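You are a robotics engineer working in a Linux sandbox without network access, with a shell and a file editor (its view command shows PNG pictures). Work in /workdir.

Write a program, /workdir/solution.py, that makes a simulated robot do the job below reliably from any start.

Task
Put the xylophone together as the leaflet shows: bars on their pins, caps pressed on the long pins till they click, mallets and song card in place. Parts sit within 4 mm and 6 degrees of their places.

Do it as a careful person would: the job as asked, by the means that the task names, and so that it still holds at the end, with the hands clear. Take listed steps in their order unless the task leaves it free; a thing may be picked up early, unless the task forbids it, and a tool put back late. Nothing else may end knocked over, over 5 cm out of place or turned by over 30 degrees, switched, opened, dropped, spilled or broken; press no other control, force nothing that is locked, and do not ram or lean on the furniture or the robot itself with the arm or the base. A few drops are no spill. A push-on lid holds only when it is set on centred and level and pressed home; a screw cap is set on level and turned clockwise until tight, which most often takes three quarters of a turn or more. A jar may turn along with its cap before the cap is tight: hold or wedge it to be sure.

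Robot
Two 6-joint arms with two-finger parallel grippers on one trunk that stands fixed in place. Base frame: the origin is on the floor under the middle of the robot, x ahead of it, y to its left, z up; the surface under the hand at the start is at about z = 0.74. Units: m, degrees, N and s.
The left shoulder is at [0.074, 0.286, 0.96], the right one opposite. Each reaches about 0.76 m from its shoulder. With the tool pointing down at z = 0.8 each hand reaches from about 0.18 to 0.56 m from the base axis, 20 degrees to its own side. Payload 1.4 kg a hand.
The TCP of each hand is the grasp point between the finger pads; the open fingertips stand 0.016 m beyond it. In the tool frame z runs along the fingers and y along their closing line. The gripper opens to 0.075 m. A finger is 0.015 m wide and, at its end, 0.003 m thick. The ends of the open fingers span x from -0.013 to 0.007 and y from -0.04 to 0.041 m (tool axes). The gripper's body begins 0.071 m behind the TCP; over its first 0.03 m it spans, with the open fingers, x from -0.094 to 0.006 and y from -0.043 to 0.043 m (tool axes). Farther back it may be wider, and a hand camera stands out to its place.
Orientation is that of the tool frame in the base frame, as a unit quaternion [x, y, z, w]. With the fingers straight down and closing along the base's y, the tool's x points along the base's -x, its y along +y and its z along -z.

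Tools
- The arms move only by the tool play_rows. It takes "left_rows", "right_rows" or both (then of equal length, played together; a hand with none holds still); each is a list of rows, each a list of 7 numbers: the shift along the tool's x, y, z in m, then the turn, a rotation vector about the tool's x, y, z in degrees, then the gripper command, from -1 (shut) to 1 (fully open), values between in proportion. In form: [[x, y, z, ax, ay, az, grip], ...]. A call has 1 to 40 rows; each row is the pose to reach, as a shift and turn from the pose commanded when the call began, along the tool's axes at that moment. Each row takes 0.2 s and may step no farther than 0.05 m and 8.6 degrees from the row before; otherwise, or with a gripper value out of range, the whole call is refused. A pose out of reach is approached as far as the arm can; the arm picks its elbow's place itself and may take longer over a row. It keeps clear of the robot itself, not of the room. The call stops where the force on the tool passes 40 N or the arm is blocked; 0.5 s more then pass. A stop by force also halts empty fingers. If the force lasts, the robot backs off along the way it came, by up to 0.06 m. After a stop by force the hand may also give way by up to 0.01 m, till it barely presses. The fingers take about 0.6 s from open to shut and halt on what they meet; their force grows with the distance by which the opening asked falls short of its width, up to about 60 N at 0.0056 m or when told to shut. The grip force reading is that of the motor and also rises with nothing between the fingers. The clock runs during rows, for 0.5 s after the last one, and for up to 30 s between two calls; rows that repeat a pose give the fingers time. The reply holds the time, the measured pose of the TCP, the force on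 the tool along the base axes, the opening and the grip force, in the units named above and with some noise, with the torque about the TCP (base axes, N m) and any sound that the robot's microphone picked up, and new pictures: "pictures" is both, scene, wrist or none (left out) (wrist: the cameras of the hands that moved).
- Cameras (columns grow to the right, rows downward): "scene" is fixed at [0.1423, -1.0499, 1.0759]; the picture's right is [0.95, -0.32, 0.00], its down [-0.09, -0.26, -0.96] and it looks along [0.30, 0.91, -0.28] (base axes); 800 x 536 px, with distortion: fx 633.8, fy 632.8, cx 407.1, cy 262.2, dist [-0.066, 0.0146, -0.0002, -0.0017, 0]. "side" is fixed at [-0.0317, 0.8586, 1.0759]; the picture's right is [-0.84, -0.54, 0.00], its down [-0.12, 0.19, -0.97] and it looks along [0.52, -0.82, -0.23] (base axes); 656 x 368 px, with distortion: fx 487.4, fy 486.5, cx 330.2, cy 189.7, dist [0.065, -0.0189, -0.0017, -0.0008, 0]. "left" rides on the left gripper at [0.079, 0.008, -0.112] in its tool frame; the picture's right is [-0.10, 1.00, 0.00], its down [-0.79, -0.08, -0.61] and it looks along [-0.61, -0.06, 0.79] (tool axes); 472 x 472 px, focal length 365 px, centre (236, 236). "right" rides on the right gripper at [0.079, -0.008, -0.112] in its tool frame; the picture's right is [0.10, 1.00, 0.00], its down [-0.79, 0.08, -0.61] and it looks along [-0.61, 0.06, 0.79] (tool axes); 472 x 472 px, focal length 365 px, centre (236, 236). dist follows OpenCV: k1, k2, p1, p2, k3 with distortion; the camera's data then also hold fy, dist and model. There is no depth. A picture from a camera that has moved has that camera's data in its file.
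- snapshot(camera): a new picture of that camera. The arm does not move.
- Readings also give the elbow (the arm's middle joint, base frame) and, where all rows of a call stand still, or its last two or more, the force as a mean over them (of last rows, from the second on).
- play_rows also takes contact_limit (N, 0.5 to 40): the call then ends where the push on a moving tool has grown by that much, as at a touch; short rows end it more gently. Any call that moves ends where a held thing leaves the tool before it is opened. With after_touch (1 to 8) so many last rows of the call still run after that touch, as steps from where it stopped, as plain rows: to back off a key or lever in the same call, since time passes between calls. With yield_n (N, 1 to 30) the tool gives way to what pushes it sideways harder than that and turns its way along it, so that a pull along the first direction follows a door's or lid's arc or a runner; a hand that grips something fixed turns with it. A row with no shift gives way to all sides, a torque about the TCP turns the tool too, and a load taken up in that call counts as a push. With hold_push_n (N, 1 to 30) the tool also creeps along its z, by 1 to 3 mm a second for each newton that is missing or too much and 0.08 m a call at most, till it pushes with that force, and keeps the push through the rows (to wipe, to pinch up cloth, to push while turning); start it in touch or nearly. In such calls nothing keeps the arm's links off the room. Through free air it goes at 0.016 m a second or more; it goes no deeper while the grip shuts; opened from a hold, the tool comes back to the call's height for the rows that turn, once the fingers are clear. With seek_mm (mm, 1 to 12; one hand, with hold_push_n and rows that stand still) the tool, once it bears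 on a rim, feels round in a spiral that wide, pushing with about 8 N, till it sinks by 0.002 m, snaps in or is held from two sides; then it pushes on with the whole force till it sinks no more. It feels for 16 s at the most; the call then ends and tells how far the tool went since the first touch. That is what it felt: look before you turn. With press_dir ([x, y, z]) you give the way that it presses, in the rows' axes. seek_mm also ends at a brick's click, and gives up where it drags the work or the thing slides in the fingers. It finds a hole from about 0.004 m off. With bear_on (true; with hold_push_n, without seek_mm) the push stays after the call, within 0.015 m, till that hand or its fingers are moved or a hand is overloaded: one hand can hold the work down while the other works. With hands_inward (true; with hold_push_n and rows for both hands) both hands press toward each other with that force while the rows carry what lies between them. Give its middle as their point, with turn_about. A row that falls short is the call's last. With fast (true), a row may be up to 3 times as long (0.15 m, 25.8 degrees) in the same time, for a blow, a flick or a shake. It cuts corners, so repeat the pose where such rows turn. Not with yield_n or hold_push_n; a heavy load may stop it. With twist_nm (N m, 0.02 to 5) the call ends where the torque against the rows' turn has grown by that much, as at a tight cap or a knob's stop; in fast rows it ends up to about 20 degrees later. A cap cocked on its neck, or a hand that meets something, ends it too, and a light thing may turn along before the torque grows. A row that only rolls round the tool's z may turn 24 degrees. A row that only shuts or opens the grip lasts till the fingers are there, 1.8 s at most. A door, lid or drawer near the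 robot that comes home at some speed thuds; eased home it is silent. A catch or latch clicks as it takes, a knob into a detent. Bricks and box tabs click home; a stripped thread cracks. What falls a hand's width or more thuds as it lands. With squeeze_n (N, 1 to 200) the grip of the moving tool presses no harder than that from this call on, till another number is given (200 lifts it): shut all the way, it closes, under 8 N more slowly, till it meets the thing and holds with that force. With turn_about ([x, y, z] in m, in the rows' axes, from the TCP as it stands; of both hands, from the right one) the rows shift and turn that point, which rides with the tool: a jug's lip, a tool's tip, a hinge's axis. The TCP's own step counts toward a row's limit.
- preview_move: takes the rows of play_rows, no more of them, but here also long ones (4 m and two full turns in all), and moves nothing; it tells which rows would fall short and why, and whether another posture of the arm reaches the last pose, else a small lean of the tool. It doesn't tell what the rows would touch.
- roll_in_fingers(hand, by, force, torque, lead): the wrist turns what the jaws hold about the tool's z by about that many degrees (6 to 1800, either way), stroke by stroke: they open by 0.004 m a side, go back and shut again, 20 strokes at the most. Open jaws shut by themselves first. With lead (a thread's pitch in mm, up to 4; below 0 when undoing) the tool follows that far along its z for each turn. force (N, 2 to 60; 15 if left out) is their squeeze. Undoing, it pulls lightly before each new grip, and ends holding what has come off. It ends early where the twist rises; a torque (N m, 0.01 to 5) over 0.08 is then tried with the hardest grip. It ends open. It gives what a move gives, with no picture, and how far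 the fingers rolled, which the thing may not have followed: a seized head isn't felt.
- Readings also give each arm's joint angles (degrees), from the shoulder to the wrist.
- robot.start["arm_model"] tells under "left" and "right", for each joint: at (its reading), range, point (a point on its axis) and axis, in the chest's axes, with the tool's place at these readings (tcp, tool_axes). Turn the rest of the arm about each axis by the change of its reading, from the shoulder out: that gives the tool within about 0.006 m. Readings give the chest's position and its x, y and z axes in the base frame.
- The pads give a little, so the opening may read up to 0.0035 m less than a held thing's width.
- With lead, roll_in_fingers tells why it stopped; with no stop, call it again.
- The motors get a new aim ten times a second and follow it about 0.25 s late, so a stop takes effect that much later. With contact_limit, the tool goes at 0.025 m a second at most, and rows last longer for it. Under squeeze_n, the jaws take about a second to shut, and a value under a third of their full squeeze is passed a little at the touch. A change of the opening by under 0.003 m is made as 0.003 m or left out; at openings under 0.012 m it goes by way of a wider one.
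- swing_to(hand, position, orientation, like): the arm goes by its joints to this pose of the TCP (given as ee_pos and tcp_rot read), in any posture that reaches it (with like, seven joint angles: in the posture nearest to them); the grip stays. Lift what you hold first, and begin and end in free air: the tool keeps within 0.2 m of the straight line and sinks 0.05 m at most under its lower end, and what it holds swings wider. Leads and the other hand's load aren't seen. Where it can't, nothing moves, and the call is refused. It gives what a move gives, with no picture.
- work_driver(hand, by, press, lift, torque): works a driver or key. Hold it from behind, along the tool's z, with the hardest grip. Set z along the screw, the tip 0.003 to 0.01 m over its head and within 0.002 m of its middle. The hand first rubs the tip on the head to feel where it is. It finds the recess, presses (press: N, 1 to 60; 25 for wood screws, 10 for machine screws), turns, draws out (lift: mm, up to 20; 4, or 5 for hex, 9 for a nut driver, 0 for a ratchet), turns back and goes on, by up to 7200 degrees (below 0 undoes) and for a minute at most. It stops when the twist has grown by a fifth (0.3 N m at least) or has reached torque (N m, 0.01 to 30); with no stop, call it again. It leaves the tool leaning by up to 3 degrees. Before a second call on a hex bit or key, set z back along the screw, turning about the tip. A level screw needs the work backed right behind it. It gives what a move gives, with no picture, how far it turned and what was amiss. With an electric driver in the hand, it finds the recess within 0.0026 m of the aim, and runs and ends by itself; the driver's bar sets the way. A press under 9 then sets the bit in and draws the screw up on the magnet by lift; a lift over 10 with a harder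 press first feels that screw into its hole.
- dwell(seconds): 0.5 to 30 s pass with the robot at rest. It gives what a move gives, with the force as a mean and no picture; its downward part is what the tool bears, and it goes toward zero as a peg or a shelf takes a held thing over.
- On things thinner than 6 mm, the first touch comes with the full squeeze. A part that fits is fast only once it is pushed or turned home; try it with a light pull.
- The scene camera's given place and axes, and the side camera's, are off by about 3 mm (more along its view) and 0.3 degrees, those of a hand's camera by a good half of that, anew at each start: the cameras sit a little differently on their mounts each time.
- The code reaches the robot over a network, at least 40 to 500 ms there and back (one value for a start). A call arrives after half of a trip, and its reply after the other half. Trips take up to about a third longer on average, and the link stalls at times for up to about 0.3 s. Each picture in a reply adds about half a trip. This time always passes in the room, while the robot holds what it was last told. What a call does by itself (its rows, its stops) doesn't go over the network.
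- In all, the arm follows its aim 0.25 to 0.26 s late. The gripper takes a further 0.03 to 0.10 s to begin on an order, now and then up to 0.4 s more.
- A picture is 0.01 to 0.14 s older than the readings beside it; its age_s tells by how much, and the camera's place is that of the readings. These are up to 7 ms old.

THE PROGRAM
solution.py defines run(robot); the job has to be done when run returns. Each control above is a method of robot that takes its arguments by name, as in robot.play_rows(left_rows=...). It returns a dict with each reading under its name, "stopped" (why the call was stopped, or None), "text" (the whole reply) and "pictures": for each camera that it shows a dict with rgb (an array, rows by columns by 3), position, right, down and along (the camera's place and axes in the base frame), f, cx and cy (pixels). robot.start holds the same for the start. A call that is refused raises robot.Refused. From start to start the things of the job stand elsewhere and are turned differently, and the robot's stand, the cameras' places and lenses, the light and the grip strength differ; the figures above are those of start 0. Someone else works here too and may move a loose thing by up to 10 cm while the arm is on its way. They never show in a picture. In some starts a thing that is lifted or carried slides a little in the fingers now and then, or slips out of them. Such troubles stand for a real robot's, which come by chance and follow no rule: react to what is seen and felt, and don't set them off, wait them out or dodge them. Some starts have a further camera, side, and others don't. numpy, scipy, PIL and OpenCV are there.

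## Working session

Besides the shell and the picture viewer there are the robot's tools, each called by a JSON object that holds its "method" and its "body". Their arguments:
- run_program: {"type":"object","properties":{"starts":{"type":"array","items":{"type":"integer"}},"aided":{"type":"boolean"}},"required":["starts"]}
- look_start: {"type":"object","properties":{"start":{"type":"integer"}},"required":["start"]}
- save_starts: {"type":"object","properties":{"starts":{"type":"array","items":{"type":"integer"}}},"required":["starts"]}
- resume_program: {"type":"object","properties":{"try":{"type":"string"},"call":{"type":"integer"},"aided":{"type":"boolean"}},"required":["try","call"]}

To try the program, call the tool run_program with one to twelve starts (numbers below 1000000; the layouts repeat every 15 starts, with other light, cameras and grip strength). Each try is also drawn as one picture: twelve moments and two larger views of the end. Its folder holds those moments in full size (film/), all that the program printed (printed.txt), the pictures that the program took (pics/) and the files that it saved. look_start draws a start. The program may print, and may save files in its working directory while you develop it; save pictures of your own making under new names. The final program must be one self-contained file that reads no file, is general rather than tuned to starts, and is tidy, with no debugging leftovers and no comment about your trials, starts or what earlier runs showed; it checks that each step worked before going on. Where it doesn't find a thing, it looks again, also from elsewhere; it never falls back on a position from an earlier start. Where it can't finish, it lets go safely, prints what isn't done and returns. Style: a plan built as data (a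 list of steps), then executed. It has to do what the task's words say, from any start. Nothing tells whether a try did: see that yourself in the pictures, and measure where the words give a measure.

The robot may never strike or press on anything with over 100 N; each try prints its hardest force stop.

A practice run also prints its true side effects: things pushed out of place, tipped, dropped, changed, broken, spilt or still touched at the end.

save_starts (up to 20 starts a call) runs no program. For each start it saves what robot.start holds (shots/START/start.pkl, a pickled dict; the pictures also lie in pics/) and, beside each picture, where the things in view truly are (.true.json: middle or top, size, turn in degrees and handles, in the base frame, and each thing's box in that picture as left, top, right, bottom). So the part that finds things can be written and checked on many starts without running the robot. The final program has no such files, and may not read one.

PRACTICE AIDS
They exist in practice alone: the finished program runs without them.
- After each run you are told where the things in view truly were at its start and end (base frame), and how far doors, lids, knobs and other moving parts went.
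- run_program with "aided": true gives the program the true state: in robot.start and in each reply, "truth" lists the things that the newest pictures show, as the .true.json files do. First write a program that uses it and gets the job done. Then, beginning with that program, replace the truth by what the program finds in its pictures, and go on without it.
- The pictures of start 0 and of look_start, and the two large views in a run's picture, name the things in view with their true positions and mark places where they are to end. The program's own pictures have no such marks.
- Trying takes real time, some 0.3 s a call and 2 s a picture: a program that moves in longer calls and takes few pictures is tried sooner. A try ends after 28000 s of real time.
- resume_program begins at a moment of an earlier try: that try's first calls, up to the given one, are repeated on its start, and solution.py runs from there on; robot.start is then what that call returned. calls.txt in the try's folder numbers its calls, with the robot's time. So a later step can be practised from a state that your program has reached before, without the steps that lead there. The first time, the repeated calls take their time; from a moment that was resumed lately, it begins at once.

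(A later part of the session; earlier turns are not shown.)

```bash
cd /workdir/dev; cat g_skills.py | head -420
```

```text
# ----------------------------------------------------------------------------- the work

# Places of the left hand, as x, y, z, heading and tilt, from which its camera covers its half of the table.
SURVEY = [(0.21, 0.53, 0.97, -5, -5), (0.26, 0.42, 0.95, -5, 20), (0.32, 0.48, 0.96, -70, -5), (0.38, 0.6, 0.98, -70, -20),
          (0.49, 0.52, 0.93, -10, 20), (0.52, 0.47, 0.95, 30, 20), (0.54, 0.41, 0.94, 5, 20), (0.54, 0.29, 0.94, -20, 20),
          (0.52, 0.18, 0.92, -20, 20), (0.46, 0.16, 0.95, -90, 15), (0.26, 0.25, 0.98, -45, 5), (0.37, 0.1, 1.01, 85, -20),
          (0.21, 0.03, 0.93, 20, 20)]
# How far over its seat a part first meets the frame, and how hard the fingers hold it.
ENTRY = {"bar": LONG_PIN_TOP - FELT_TOP, "cap": LONG_PIN_TOP - CAP_SEAT, "mallet": 0.0097, "card": 0.0137}
SQUEEZE = {"bar": 200, "cap": 45, "mallet": 200, "card": 35, "frame": 200}
PRESSES = (8, 13, 18, 23, 28, 32)
# Offsets in mm, along and across the hand's heading, for one try after another at seating a part.
NUDGES = [(0, 0), (0, 0), (1.5, 0), (-1.5, 0), (0, 1.2), (0, -1.2), (3, 0), (-3, 0)]
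NEARBY = np.array([0.003, 0.003, 0.0012, 0.004, 0.004, 0.02])
SAGGED = np.array([0.004, 0.004, 0.004, 0.004, 0.004, 0.02])
AROUND = np.array([0.012, 0.012, 0.0012, 0.004, 0.004, 0.05])
FRAME_NEARBY = np.array([0.002, 0.002, 0.001, 0.003, 0.003, 0.008])
SEATED = {"bar": np.array([0.002, 0.002, 0.003, 0.02, 0.04, 0.02]), "mallet": np.array([0.004, 0.001, 0.002, 0.001, 0.02, 0.01]),
          "card": np.array([0.002, 0.0005, 0.003, 0.05, 0.03, 0.008])}
IN_HAND = np.array([0.002, 0.0015, 0.0015, 0.015, 0.03, 0.02])
SLID = np.array([0.005, 0.0015, 0.005, 0.03, 0.2, 0.03])
PAD = np.array([0, 0, 0.012])
mm = lambda T: (vector6(T) * [1e3, 1e3, 1e3, 57.3, 57.3, 57.3]).round(1)  # dev
fs = lambda f: f and f'{f.seen}/{f.share:.2f}{"" if f.by_colour else "c"}({f.fine[0]}/{f.fine[1]})'  # dev


class Worker:
    def __init__(self, robot):
        self.arms = [Arm(robot, hand) for hand in SIDE]
        self.scene = Scene()
        self.planner = Planner(self.scene, self.arms)
        self.busy, self.move, self.replans = None, None, 0

    # Getting about and looking

    def use(self, arm):
        """Gets the other arm out of the way."""
        other = self.busy
        if other not in (None, arm):
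            self.travel(other, PARK[other.hand])
        self.busy = arm

    def travel(self, arm, T):
        self.use(arm)
        if not arm.in_step:
            arm.swing(arm.q)
        arm.follow(self.planner.route(arm, arm.angles(T)))

    def sweep(self):
        """Pictures of the whole table."""
        looks = []
        self.use(None)
        for arm in self.arms:
            s, self.busy = SIDE[arm.hand], arm
            arm.grip = arm.grip if arm.held else -0.8
            for x, y, z, heading, tilt in SURVEY:
                arm.follow([inverse(arm.hand, pose(tool_rot(s * heading, tilt), (x, s * y, z)))])
                looks.append(arm.look())
            self.use(None)
        return looks

    def look_at(self, arm, point, distances, count):
        """Pictures of a point, from places as unlike as can be."""
        sight = apply(MOUNT[arm.hand], np.outer(distances, unit(np.array([0, -0.3, 1]))))
        poses = np.array([pose(R, point - R @ s) for s in sight for heading in range(-130, 131, 26)
                          for R in (tool_rot(heading, tilt, lean) for tilt in (-15, 5, 25) for lean in (-20, 0, 20))])
        poses = poses[(self.planner.strain(arm, poses) < 1.6) & (poses[:, 2, 3] > 0.86) & (poses[:, 0, 3] < 0.6)]
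        if len(poses):
            poses = poses[gaps(hand_spheres(0.075), poses, self.planner.obstacles(arm.held), 0.04).min(1) > 0.035]
        q, looks = inverse(arm.hand, poses) * (2, 2, 2, 2, 2, 1), []
        chosen = [np.argmin(norm(q - arm.q * (2, 2, 2, 2, 2, 1)))] if len(poses) else []
        while len(chosen) < min(count, len(q)):
            chosen.append(np.argmax(norm(q[:, None] - q[chosen]).min(1)))
        for k in sorted(chosen, key=lambda k: q[k, 5] * np.sign(-arm.q[5])):
            arm.grip = arm.grip if arm.held else -0.8
            self.travel(arm, poses[k])
            looks.append(arm.look())
        return looks

    def find(self, thing):
        """Looks for a lost thing round where it last was, and then everywhere. Tells whether it was found."""
        looks = []
        if thing.T is not None:
            near = np.r_[thing.T[:2, 3], TABLE]
            for arm in sorted(self.arms, key=lambda arm: norm(PAN_AXIS[arm.hand] - near)):
                looks += self.look_at(arm, near, (0.28, 0.36, 0.44), 3)
                if looks and self.scene.locate(thing, looks):
                    note('found', thing.name, thing.T[:3, 3], round(yaw_of(thing.T)), thing.score)
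                    return True
        if not self.scene.locate(thing, looks + self.sweep()) and thing.loose:
            thing.T = None
        note('found by sweep' if not thing.lost else 'NOT FOUND', thing.name, thing.T is not None and thing.T[:3, 3], thing.score)
        return not thing.lost

    def spot(self, thing, look):
        """A fit of a thing within 2 cm of where it is thought to be, or None."""
        others = self.scene.in_front(thing)
        rough = fit_thing(look, thing, thing.T, AROUND, (60, 30, 12), others)
        fit = recognise(look, thing, thing.T, NEARBY, others)
        for spread, better_by in ((NEARBY, 0.05), (SAGGED, 0.12)) if rough else ():
            rival = recognise(look, thing, rough.T, spread, others)
            if rival and (not fit or rival.share > fit.share + better_by):
                fit = rival
        note('sight', thing.name, fs(fit), fit and mm(inv(thing.T) @ fit.T))
        return fit if fit and norm((fit.T - thing.T)[:3, 3]) < 0.02 else None

    def sight(self, thing, look):
        """Corrects the pose of a thing that the hand is about to touch.

        A shift along the line of sight is the arm's sag. One across it calls for a new look at the neighbours and a new plan.
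        """
        def unsagged(fit):
            ray = (fit.T - look.camera)[:3, 3]
            return shifted(fit.T, ray * (fit.thing.T - fit.T)[2, 3] / ray[2])

        fit = self.spot(thing, look)
        if not fit:
            thing.lose()
            raise Setback(f"the {thing.name} is not where it was")
        shift, turn = norm((unsagged(fit) - thing.T)[:2, 3]), norm(vector6(inv(thing.T) @ fit.T)[3:])
        if shift > 0.007 + 0.004 * self.replans or turn > 0.09:
            neighbours = [t for t in self.scene.known(thing) if t.loose and (footprint(t) & footprint(thing, 0.03)).any()]
            for fit in filter(None, [fit] + [self.spot(t, look) for t in neighbours]):
                self.scene.place(fit.thing, unsagged(fit))
            self.move, self.replans = None, self.replans + 1
            raise Setback(f"the {thing.name} lies a little aside")
        self.replans = 0
        self.scene.place(thing, fit.T)

    def sight_held(self, arm, look, goal):
        """Corrects the pose of the thing in the hand, and makes sure that it can still be brought to the goal."""
        thing, tool, A = arm.held, look.camera @ inv(arm.mount()), adjoint(inv(arm.first_hold) @ pose(p=PAD))
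        if not arm.grips(thing):
            raise Setback(f"the {thing.name} has slipped out")
        firm, slid = (recognise(look, thing, tool @ arm.first_hold, A @ np.diag(s ** 2) @ A.T) for s in (IN_HAND, SLID))
        note('held', thing.name, *[x for f in (firm, slid) for x in (fs(f), f and mm(pose(p=-PAD) @ inv(tool) @ f.T @ inv(arm.first_hold) @ pose(p=PAD)))])
        share = max(firm.share if firm else 0, 0.55)
        has_slid = slid and share < 0.62 and slid.share > share + 0.14
        if has_slid or firm:
            arm.hold = inv(tool) @ (slid if has_slid else firm).T
        thing.T = tool @ arm.hold
        if has_slid: note('SLID', thing.name)  # dev
        if has_slid and self.planner.leeway(arm, goal[None])[0] < 0.001:
            raise Setback(f"the {thing.name} has slid too far in the fingers")

    def fit_base(self, base, look, T):
        held = [arm.held for arm in self.arms if arm.held]
        fit = fit_thing(look, base, T, FRAME_NEARBY, (10, 5, 3, 2), self.scene.in_front(base) + held)
        note('base', fs(fit), fit and mm(inv(T) @ fit.T))
        return fit if fit and fit.share > 0.45 else None

    def sight_base(self, base, look, T):
        """The pose, near T, of the frame or the stand as this picture shows it."""
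        fit = self.fit_base(base, look, T)
        if not fit:
            base.lose()
            raise Setback(f"the {base.name} is not where it was")
        return fit.T

    def offset(self, thing, looks):
        """How a seated part lies against its place, measured by the frame in the same pictures; None if it is not seen."""
        frame, spread, fits = self.scene.frame, SEATED[thing.kind], []
        for look in looks:
            base = self.fit_base(frame, look, frame.T)
            if base:
                look.camera = frame.T @ inv(base.in_camera)
                fits.append(recognise(look, thing, thing.T, spread, self.scene.in_front(thing)))
                note('SEATED', thing.name, fs(fits[-1]), fits[-1] and mm(inv(thing.T) @ fits[-1].T))
        fits = list(filter(None, fits))
        if fits: note('OFFSET', thing.name, mm(inv(thing.T) @ fuse(thing.T, spread, fits, thing.T)))  # dev
        return vector6(inv(thing.T) @ fuse(thing.T, spread, fits, thing.T)) if fits else None

    def inspect(self, thing):
        """Looks whether a part lies in its seat. One that does not is loose again."""
        def in_place(offset):
            limit = 0.0022 if thing.kind == "mallet" else 0.003
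            return offset is not None and norm(offset[:3]) < limit and norm(offset[4:]) < 0.05

        arm, middle = self.busy or self.arms[0], (thing.T @ thing.boxes[-1].T)[:3, 3]
        if thing.kind == "bar" and in_place(self.offset(thing, [arm.look()])):
            return
        looks = []
        for arm in sorted(self.arms, key=lambda other: other is not arm):
            looks += self.look_at(arm, middle, (0.21, 0.25), 3)
            offset = self.offset(thing, looks)
            if offset is not None:
                break
        else:
            if self.scene.locate(thing, self.sweep()):
                thing.seat = None
            thing.lost = False
            raise Setback(f"the {thing.name} is not seen in its seat")
        if not in_place(offset):
            thing.T, thing.seat = thing.T @ step6(offset), None
            raise Setback(f"the {thing.name} does not lie right in its seat")

    # Handling things

    def grasp(self, move):
        arm, thing, self.move = move.arm, move.thing, move
        note('GRASP', thing.name, arm.hand, thing.T[:3, 3], 'tilt', round(np.degrees(np.arccos(-move.poses[0][2, 2]))), 'cost', round(move.cost, 1), 'to', move.goal[:3, 3])
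        self.use(arm)
        arm.grip = move.opening / 0.0375 - 1
        self.travel(arm, arm.raised(move.poses[0], 0.05))
        self.sight(thing, arm.look())
        thing.T = thing.T @ move.turn
        goal = thing.T @ move.grasp
        arm.glide(shifted(goal, UP * 0.025), rest=0)
        arm.glide(shifted(goal, UP * 0.006), step=0.005)
        arm.poise(goal, PAD, 0.0015)
        arm.lower(arm.landing(goal, PAD)[0][1])
        arm.set_grip(0, squeeze_n=SQUEEZE[thing.kind])
        note('shut', arm.opening, mm(inv(goal) @ arm.T))
        if not arm.grips(thing):
            arm.set_grip(move.opening)
            thing.lose()
            raise Setback(f"the fingers missed the {thing.name}")
        centred = step6(vector6(inv(arm.T) @ goal) * (1, 0, 1, 0, 1, 0))
        arm.held, arm.hold = thing, centred @ inv(move.grasp)
        arm.first_hold = arm.hold

    def take(self, move):
        self.grasp(move)
        self.sight_held(move.arm, move.arm.look(), move.goal)
        move.arm.rise(0.05)

    def release(self, arm):
        """Eases off, opens the fingers as far as there is room, and lifts the hand."""
        opening = self.planner.room(arm.held, arm.T[None], self.planner.obstacles(arm.held))[0][0]
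        arm.set_grip(0)
        arm.set_grip(opening)
        arm.held = None
        arm.rise(0.05)

    def put(self, arm, goal):
        """Lays the thing in the hand on the table."""
        thing = arm.held
        self.travel(arm, arm.raised(goal @ inv(arm.hold), 0.03))
        self.sight_held(arm, arm.look(), goal)
        arm.glide(shifted(goal, UP * 0.005) @ inv(arm.hold), step=0.006, rest=0)
        arm.glide(goal @ inv(arm.hold), (0, 0, -2.5), step=0.003)
        note('PUT', thing.name, mm(inv(goal) @ arm.T @ arm.hold))
        off = (arm.T @ arm.hold - goal)[:3, 3]
        if off[2] > 0.007:
            self.planner.blocked |= footprint(thing, 0.02, goal)
            raise Setback(f"something lies where the {thing.name} was to be put")
        thing.T = shifted(goal, off * (1, 1, 0))
        self.release(arm)

    def line_up(self, arm, base, F, seat, nudge):
        """Looks and trims in turn till the thing in the hand will land on its seat. Gives the base's pose as seen."""
        turn_tolerance = 3.0 if arm.held.kind == "cap" else 0.5
        for _ in range(4):
            look = arm.look()
            self.sight_held(arm, look, F @ seat)
            F = self.sight_base(base, look, F)
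            T = shifted(F @ seat, UP * ENTRY[arm.held.kind] + nudge) @ inv(arm.hold)
            lack, miss, turn, _ = arm.landing(T, arm.hold[:3, 3])
            note('line', round(miss * 1e3, 2), round(turn, 2), round(lack[1], 2))
            if miss < 0.0009 and turn < 1.4 * turn_tolerance and lack[1] > 0.1:
                break
            arm.poise(T, arm.hold[:3, 3], 0.0006, turn_tolerance)
        arm.lower(arm.landing(T, arm.hold[:3, 3])[0][1] + 0.5, 1)
        return F

    def insert(self, arm, base, seat):
        """Lowers the thing in the hand into its seat on the base, gently at first. Gives the base's pose as seen."""
        thing, F, depth = arm.held, levelled(base.T), ENTRY[arm.held.kind]
        self.travel(arm, arm.raised(F @ seat @ inv(arm.hold), depth + 0.025))
        look = arm.look()
        self.sight_held(arm, look, F @ seat)
        F = self.sight_base(base, look, F)
        for along, across in NUDGES:
            arm.glide(shifted(F @ seat, UP * (depth + 0.007)) @ inv(arm.hold), step=0.005)
            heading = unit(-arm.T[:3, 0] * (1, 1, 0))
            nudge = 0.001 * (along * heading + across * np.cross(UP, heading))
            F = self.line_up(arm, base, F, seat, nudge)
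            note('lowered', mm(inv(F @ seat) @ arm.T @ arm.hold))
            for height, force in ((depth - 0.007, 1.5), (0, 3)):
                arm.glide(shifted(F @ seat, UP * height + nudge) @ inv(arm.hold), (0, 0, -force), step=0.003, rest=2)
                lack = (inv(F @ seat) @ arm.T @ arm.hold)[2, 3]
                note('TRY', thing.name, (along, across), force, mm(inv(F @ seat) @ arm.T @ arm.hold))
                if lack > height + 0.004:
                    break
            else:
                return F
            note('MISS', thing.name); arm.look()  # dev
            arm.glide(shifted(arm.T, UP * (depth + 0.007 - lack)), step=0.004, rest=0)
        raise Setback(f"the {thing.name} does not go into its seat")

    def press_home(self, arm, T):
        """Presses the cap in the hand down, harder and harder, till it clicks."""
        with suppress(Setback):
            for force in PRESSES:
                if "snap" not in arm.heard:
                    arm.glide(T @ inv(arm.hold), (0, 0, -force), step=0.003, rest=2)
                    note('press', force, arm.heard, mm(inv(T) @ arm.T @ arm.hold))
        if "snap" not in arm.heard:
            raise Setback(f"the {arm.held.name} does not click")

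    def even_out(self, arm, T):
        """Slides the mallet in the hand along its cradles till it lies at T."""
        beyond = 0.0
        for _ in range(6):
            off = (inv(T) @ arm.T @ arm.hold)[0, 3]
            note('even', mm(inv(T) @ arm.T @ arm.hold))
            if abs(off) < 0.0012:
                break
            beyond -= 0.4 * off
            arm.glide(T @ pose(p=(beyond, 0, 0)) @ inv(arm.hold), (0, 0, -1), step=0.003, rest=2)

    def seat(self, move):
        """Puts the thing in the hand into its place on the frame."""
        arm, thing, frame = move.arm, move.thing, self.scene.frame
        seat, arm.heard = inv(frame.T) @ move.goal, ""
        F = self.insert(arm, frame, seat)
        if thing.kind == "cap":
            self.press_home(arm, F @ seat)
        elif thing.kind == "mallet":
            self.even_out(arm, F @ seat)
        thing.seat = seat
        self.scene.place(frame, levelled(F))
        self.release(arm)

    def draw(self, stroke):
        """Draws a thing nearer with the shut fingertips."""
        arm, thing, before, self.move = stroke.arm, stroke.thing, stroke.thing.T, stroke
        note('STROKE', thing.name, arm.hand, 'hook' if stroke.hooked else 'press', thing.T[:3, 3], round(yaw_of(thing.T)), '->', stroke.path[-1][:3, 3], round(yaw_of(stroke.path[-1])))
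        self.use(arm)
        arm.grip = -1.0
        self.travel(arm, arm.raised(stroke.poses[0], 0.045))
        self.sight(thing, arm.look())
        poses, press = thing.T @ inv(before) @ stroke.poses, 2.5 if stroke.hooked else 4.0
        arm.glide(shifted(poses[0], UP * 0.02), rest=0)
        arm.glide(shifted(poses[0], UP * 0.006), step=0.004)
        if not stroke.hooked:
            tip = lowest_tip(poses[0, :3, :3])
            arm.poise(poses[0], tip, 0.001, 8.0, 0.55)
            arm.lower(arm.landing(poses[0], tip)[0][1], press)
        else:
            arm.glide(poses[0], (0, 0, -press), step=0.002)
        note('down', mm(inv(poses[0]) @ arm.T), (apply(arm.T, lowest_tip(poses[0, :3, :3])) - apply(poses[0], lowest_tip(poses[0, :3, :3]))) * 1e3); arm.look()  # dev
        thing.T = stroke.path[-1]
        thing.lose()
        for last, T in zip(poses, poses[1:]):
            arm.glide(T, press * (0.7 * unit((T - last)[:3, 3]) - UP), step=0.005, rest=0)
            note('drag', (apply(arm.T, lowest_tip(T[:3, :3])) - apply(T, lowest_tip(T[:3, :3]))) * 1e3)
            if (arm.T - T)[2, 3] < -0.008:
                break
        arm.rise(0.05)
        if self.find(thing) and np.abs(apply(thing.T, thing.boxes[-1].corners).max(0) - apply(before, thing.boxes[-1].corners).max(0)).max() < 0.005:
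            raise Setback(f"the {thing.name} did not come along")

    def tow(self, move):
        """Slides the frame over the table, and finds it again."""
        arm, frame = move.arm, move.thing
        self.grasp(move)
        goal = move.goal @ inv(arm.hold)
        pull = 6 * unit((goal - arm.T)[:3, 3] * (1, 1, 0))
        for _ in range(3):
            arm.glide(goal, pull, np.cross((move.goal - goal)[:3, 3], pull) * UP)
            lag = (goal - arm.T)[:3, 3] * (1, 1, 0)
            note('towed', pull, mm(inv(move.goal) @ arm.T @ arm.hold))
            if lag @ unit(pull) < 0.008:
                break
            pull += 150 * lag
        self.scene.place(frame, levelled(arm.T @ arm.hold))
        frame.lose()
        self.release(arm)
        if not self.find(frame) or norm((frame.T - move.goal)[:2, 3]) > 0.03:
            raise Setback("the frame did not come along")
        note('frame now', mm(inv(move.goal) @ frame.T))

    def make_way(self, wishes):
        """Makes one move toward one of these wishes. Tells whether there was one."""
        move = self.planner.next_move(wishes)
        if isinstance(move, Stroke):
            self.draw(move)
        elif move:
            self.take(move)
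            self.put(move.arm, move.goal)
        return move is not None

    # After a setback

    def back_off(self):
        """Lets go of what is not to be lifted or has slipped out, and lifts the hand clear."""
        arm, scene = self.busy or self.arms[0], self.scene
        thing = arm.held
        if thing:
            arm.set_grip(0)
        if thing and (thing is scene.frame or thing.seat is not None or not arm.grips(thing)):
            if thing.seat is None:
                scene.place(thing, levelled(arm.T @ arm.hold))
                thing.lose()
                note('LET GO', thing.name, (arm.T @ arm.hold)[:3, 3], arm.opening)
            arm.held = None
            arm.set_grip(arm.opening + 0.016)
        if arm.T[2, 3] < TABLE + 0.11:
            arm.rise(0.05)

    def empty_hands(self):
        scene = self.scene
        for arm in self.arms:
            if arm.held is scene.card:
                self.insert(arm, scene.stand, flat(0, 0, 180 * (arm.T[:3, 0] @ scene.stand.T[:3, 0] > 0), 0.006))
                self.release(arm)
            elif arm.held:
                self.put(arm, self.planner.set_down(arm))

    def lay_down(self):
        """The last resort for a thing in a hand: it is lowered till it rests on what is under it, and let go."""
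        for arm in filter(lambda arm: arm.held, self.arms):
            goal = arm.T
            while goal[2, 3] > TABLE and (arm.T - goal)[2, 3] < 0.008:
                goal = shifted(goal, -0.005 * UP)
                arm.glide(goal, step=0.005, rest=0)
            self.release(arm)
```

```bash
cd /workdir/dev; cat g_skills.py | sed -n 420,500p; cat h_run.py; cat y_note.py z_log.py build.sh
```

```text
    def park(self):
        self.use(None)

    def recover(self, thorough):
        """Gets the hands free and finds what is lost. To be thorough, it looks over the whole table again."""
        scene = self.scene
        self.planner.shunned += [self.move] * (self.move is not None)
        self.move = None
        self.back_off()
        if thorough:
            scene.locate_all(self.sweep(), [arm.held for arm in self.arms])
        for thing in scene.known():
            if thing.lost and not self.find(thing) and thing is scene.frame:
                raise Setback("the frame is nowhere to be seen")
        self.empty_hands()

    # The steps of the plan

    def survey(self):
        for arm in self.arms[::-1]:
            arm.swing(arm.angles(PARK[arm.hand]))
        looks, scene = self.sweep(), self.scene
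        scene.sketch(self.arms, looks)
        if scene.frame.lost:
            raise Setback("the frame is nowhere to be seen")
        for arm in self.arms:
            looks += self.look_at(arm, scene.frame.T[:3, 3], (0.27, 0.34, 0.42), 6)
        scene.calibrate_finely(self.arms, looks)
        scene.locate_all(looks)
        note('missing', [t.name for t in scene.things if t.lost])

    def settle_frame(self):
        """Clears a way and slides the frame to where the arms reach its free places. Tells whether it had to."""
        scene, planner, frame = self.scene, self.planner, self.scene.frame
        path = planner.best_home()
        note('HOME', frame.T[:3, 3], round(yaw_of(frame.T)), path[-1][:3, 3])
        if len(path) == 1:
            return False
        way = np.any([footprint(frame, 0.018, T) for T in path], 0)
        planner.home, planner.reserved = path[-1], way
        try:
            for _ in range(20):
                lying = [t for t in scene.known() if t.loose and (footprint(t) & way & ~footprint(frame, 0.018)).any()]
                if not self.make_way([(thing, planner.goal_of(thing)) for thing in lying]):
                    break
        finally:
            planner.home, planner.reserved = None, np.zeros_like(way)
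        move = not lying and planner.tow(path[-1])
        if not move:
            raise Setback("there is no way to slide the frame")
        self.tow(move)
        return True

    def install(self, kind, place):
        """Brings a part of this kind to the place with this number, and checks that it sits there."""
        planner = self.planner
        parts = [t for t in self.scene.parts if t.kind == kind and (kind != "bar" or t.index == place)]
        for _ in range(14):
            for part in parts:
                if part.seat is not None and norm((part.seat - seat_of(part, place))[:3, 3]) < 0.01:
                    return kind == "cap" or self.inspect(part)
            free = [t for t in parts if t.seat is None]
            if all(t.lost for t in free) and not self.find(free[0]):
                raise Setback(f"the {free[0].name} is nowhere to be seen")
            wishes = [(t, planner.goal_of(t, place)) for t in free if not t.lost]
            moves = [planner.direct(*wish) for wish in wishes]
            if any(moves):
                move = min(filter(None, moves), key=lambda move: move.cost)
                self.take(move)
                self.seat(move)
            elif not self.make_way(wishes) and not self.settle_frame():
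                break
        raise Setback(f"there is no way to bring a {kind} to its place")


# ----------------------------------------------------------------------------- the plan

MALLETS = ("first", "second")
PLAN = ([("look over the table", Worker.survey, ()), ("bring the frame within reach", Worker.settle_frame, ())]
        + [(f"put the {colour} bar on its pins", Worker.install, ("bar", i)) for i, colour in enumerate(COLOURS)]
        + [(f"press a cap on the {colour} bar's long pin", Worker.install, ("cap", i)) for i, colour in enumerate(COLOURS)]
        + [("bring the cradles and the slot within reach", Worker.settle_frame, ())]
        + [(f"lay the {which} mallet in its cradles", Worker.install, ("mallet", i)) for i, which in enumerate(MALLETS)]
        + [("stand the song card in its slot", Worker.install, ("card", 0))]
        + [(f"see that the {which} mallet still lies right", Worker.install, ("mallet", i)) for i, which in enumerate(MALLETS)])
# Each of these is tried at the end, whatever became of the one before.
LEAVING = [Worker.back_off, Worker.empty_hands, Worker.back_off, Worker.lay_down, Worker.park, Worker.back_off, Worker.park]
TRIES = 12


def carry_out(worker, robot, words, skill, arguments):
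    """Tries a step till it works, and tells whether it did."""
    worker.planner.shunned = []
    for attempt in range(TRIES):
        try:
            if attempt:
                worker.recover(thorough=attempt % 3 == 0)
            skill(worker, *arguments)
            return True
        except (Setback, robot.Refused) as setback:
            note('SETBACK', words, setback)
            print(f"Setback: {setback}.")
    return False


def run(robot):
    worker, steps = Worker(robot), list(PLAN)
    while steps and carry_out(worker, robot, *steps[0]):
        save_state(worker, steps[0][0])  # dev
        steps.pop(0)
    save_state(worker, 'end')  # dev
    for skill in LEAVING:
        with suppress(Setback, robot.Refused):
            skill(worker)
    print("Not done: " + "; ".join(words for words, _, _ in steps) + "." if steps else "The xylophone is put together.")

LOG, NOTE = [], []
def note(*a):
    a = [str(x) if isinstance(x, Exception) else x for x in a]; NOTE.append((len(LOG) - 1, *a))
    if LOG and a[0] != 'state':
        with open('notes.txt', 'a') as f: f.write(f'{len(LOG) - 1} ' + ' '.join(map(str, a)) + '\n')
np.set_printoptions(precision=4, suppress=True, linewidth=170)
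def save_state(w, tag='', *more):
    import pickle, copy
    robot = w.arms[0].robot
    for a in w.arms: a.robot = None
    note('saved', tag, round(max(a.reply.get('clock', 0) for a in w.arms)))
    d = {'arms': [{k: v for k, v in a.__dict__.items() if k not in ('reply', 'held')} | {'held': a.held and a.held.name} for a in w.arms],
         'things': {t.name: (t.T, t.seat, t.lost) for t in w.scene.things}, 'busy': w.busy and w.busy.hand, 'extra': {k: v for k, v in w.__dict__.items() if k not in ('arms', 'scene', 'planner', 'busy', 'move')}}
    pickle.dump(d, open(f'state_{len(LOG) - 1}.pkl', 'wb'))
    for a in w.arms: a.robot = robot
def load_state(w, d):
    robot = w.arms[0].robot; by = {t.name: t for t in w.scene.things}
    for a, v in zip(w.arms, d['arms']):
        a.__dict__.update(v); a.robot = robot; a.held = by.get(v['held'])
        if d['busy'] == a.hand: w.busy = a
    for n, v in d['things'].items(): by[n].T, by[n].seat, by[n].lost = v[0], v[1], v[2] if isinstance(v[2], bool) else v[0] is None
    w.__dict__.update(d['extra'])
def resume(robot, path):
    import pickle
    w = Worker(robot); load_state(w, pickle.load(open('/workdir/runs/' + path + '.pkl', 'rb'))); return w


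# ---- development only
import pickle, time, gzip
class Logged:
    def __init__(s, robot):
        s.robot, s.start, s.Refused, s.log = robot, robot.start, robot.Refused, LOG
        s.keep('start', {}, robot.start)
    def keep(s, name, kw, r):
        r = dict(r); r['pictures'] = {c: {k: v for k, v in p.items() if k != 'rgb'} for c, p in (r.get('pictures') or {}).items()}
        t = r.get('text', ''); r['text'] = '\n'.join(l for l in t.split('\n') if not l.startswith(('left_', 'right_', 'chest', 'clock')) and 'joints allow' not in l)
        kw = {k: np.float32(v) if k.endswith('_rows') else v for k, v in kw.items()}
        s.log.append((name, kw, r, time.process_time()))
        if r.get('stopped') or (r.get('heard') and r['heard'] != 'snap'): note('EVENT', r.get('stopped'), r.get('heard'))
    def __getattr__(s, name):
        def call(**kw):
            r = getattr(s.robot, name)(**kw); s.keep(name, kw, r); return r
        return call
_run, _print, _fit = run, print, fit_thing
def print(*a):
    if not str(a[0]).startswith('Setback'): _print(str(a[0])[:100])
def fit_thing(look, thing, T, spread, reaches=(10, 5, 3), others=(), by_colour=True):
    if reaches in ((14, 7, 4, 3), (10, 5, 3, 2)) or thing.kind == 'cap' and reaches == (14, 7, 3, 2):
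        NOTE.append((len(LOG) - 1, 'fit', thing.name, T, spread, {o.name: o.T for o in others}, look.camera, look.q, look.slack))
    return _fit(look, thing, T, spread, reaches, others, by_colour)
def run(robot):
    R = Logged(robot)
    try: _run(R)
    except Exception:
        import traceback; note('CRASH', traceback.format_exc()); _print('CRASH', traceback.format_exc()[-300:])
    finally:
        with gzip.open('log.pkl.gz', 'wb') as f: pickle.dump((R.log, NOTE), f)
#!/bin/sh
# usage: build.sh [extra files] ; lib.py = library + note()
cd /workdir/dev; cat $(ls [a-h]_*.py) y_note.py > lib.py; cat lib.py "$@" > ../solution.py
```

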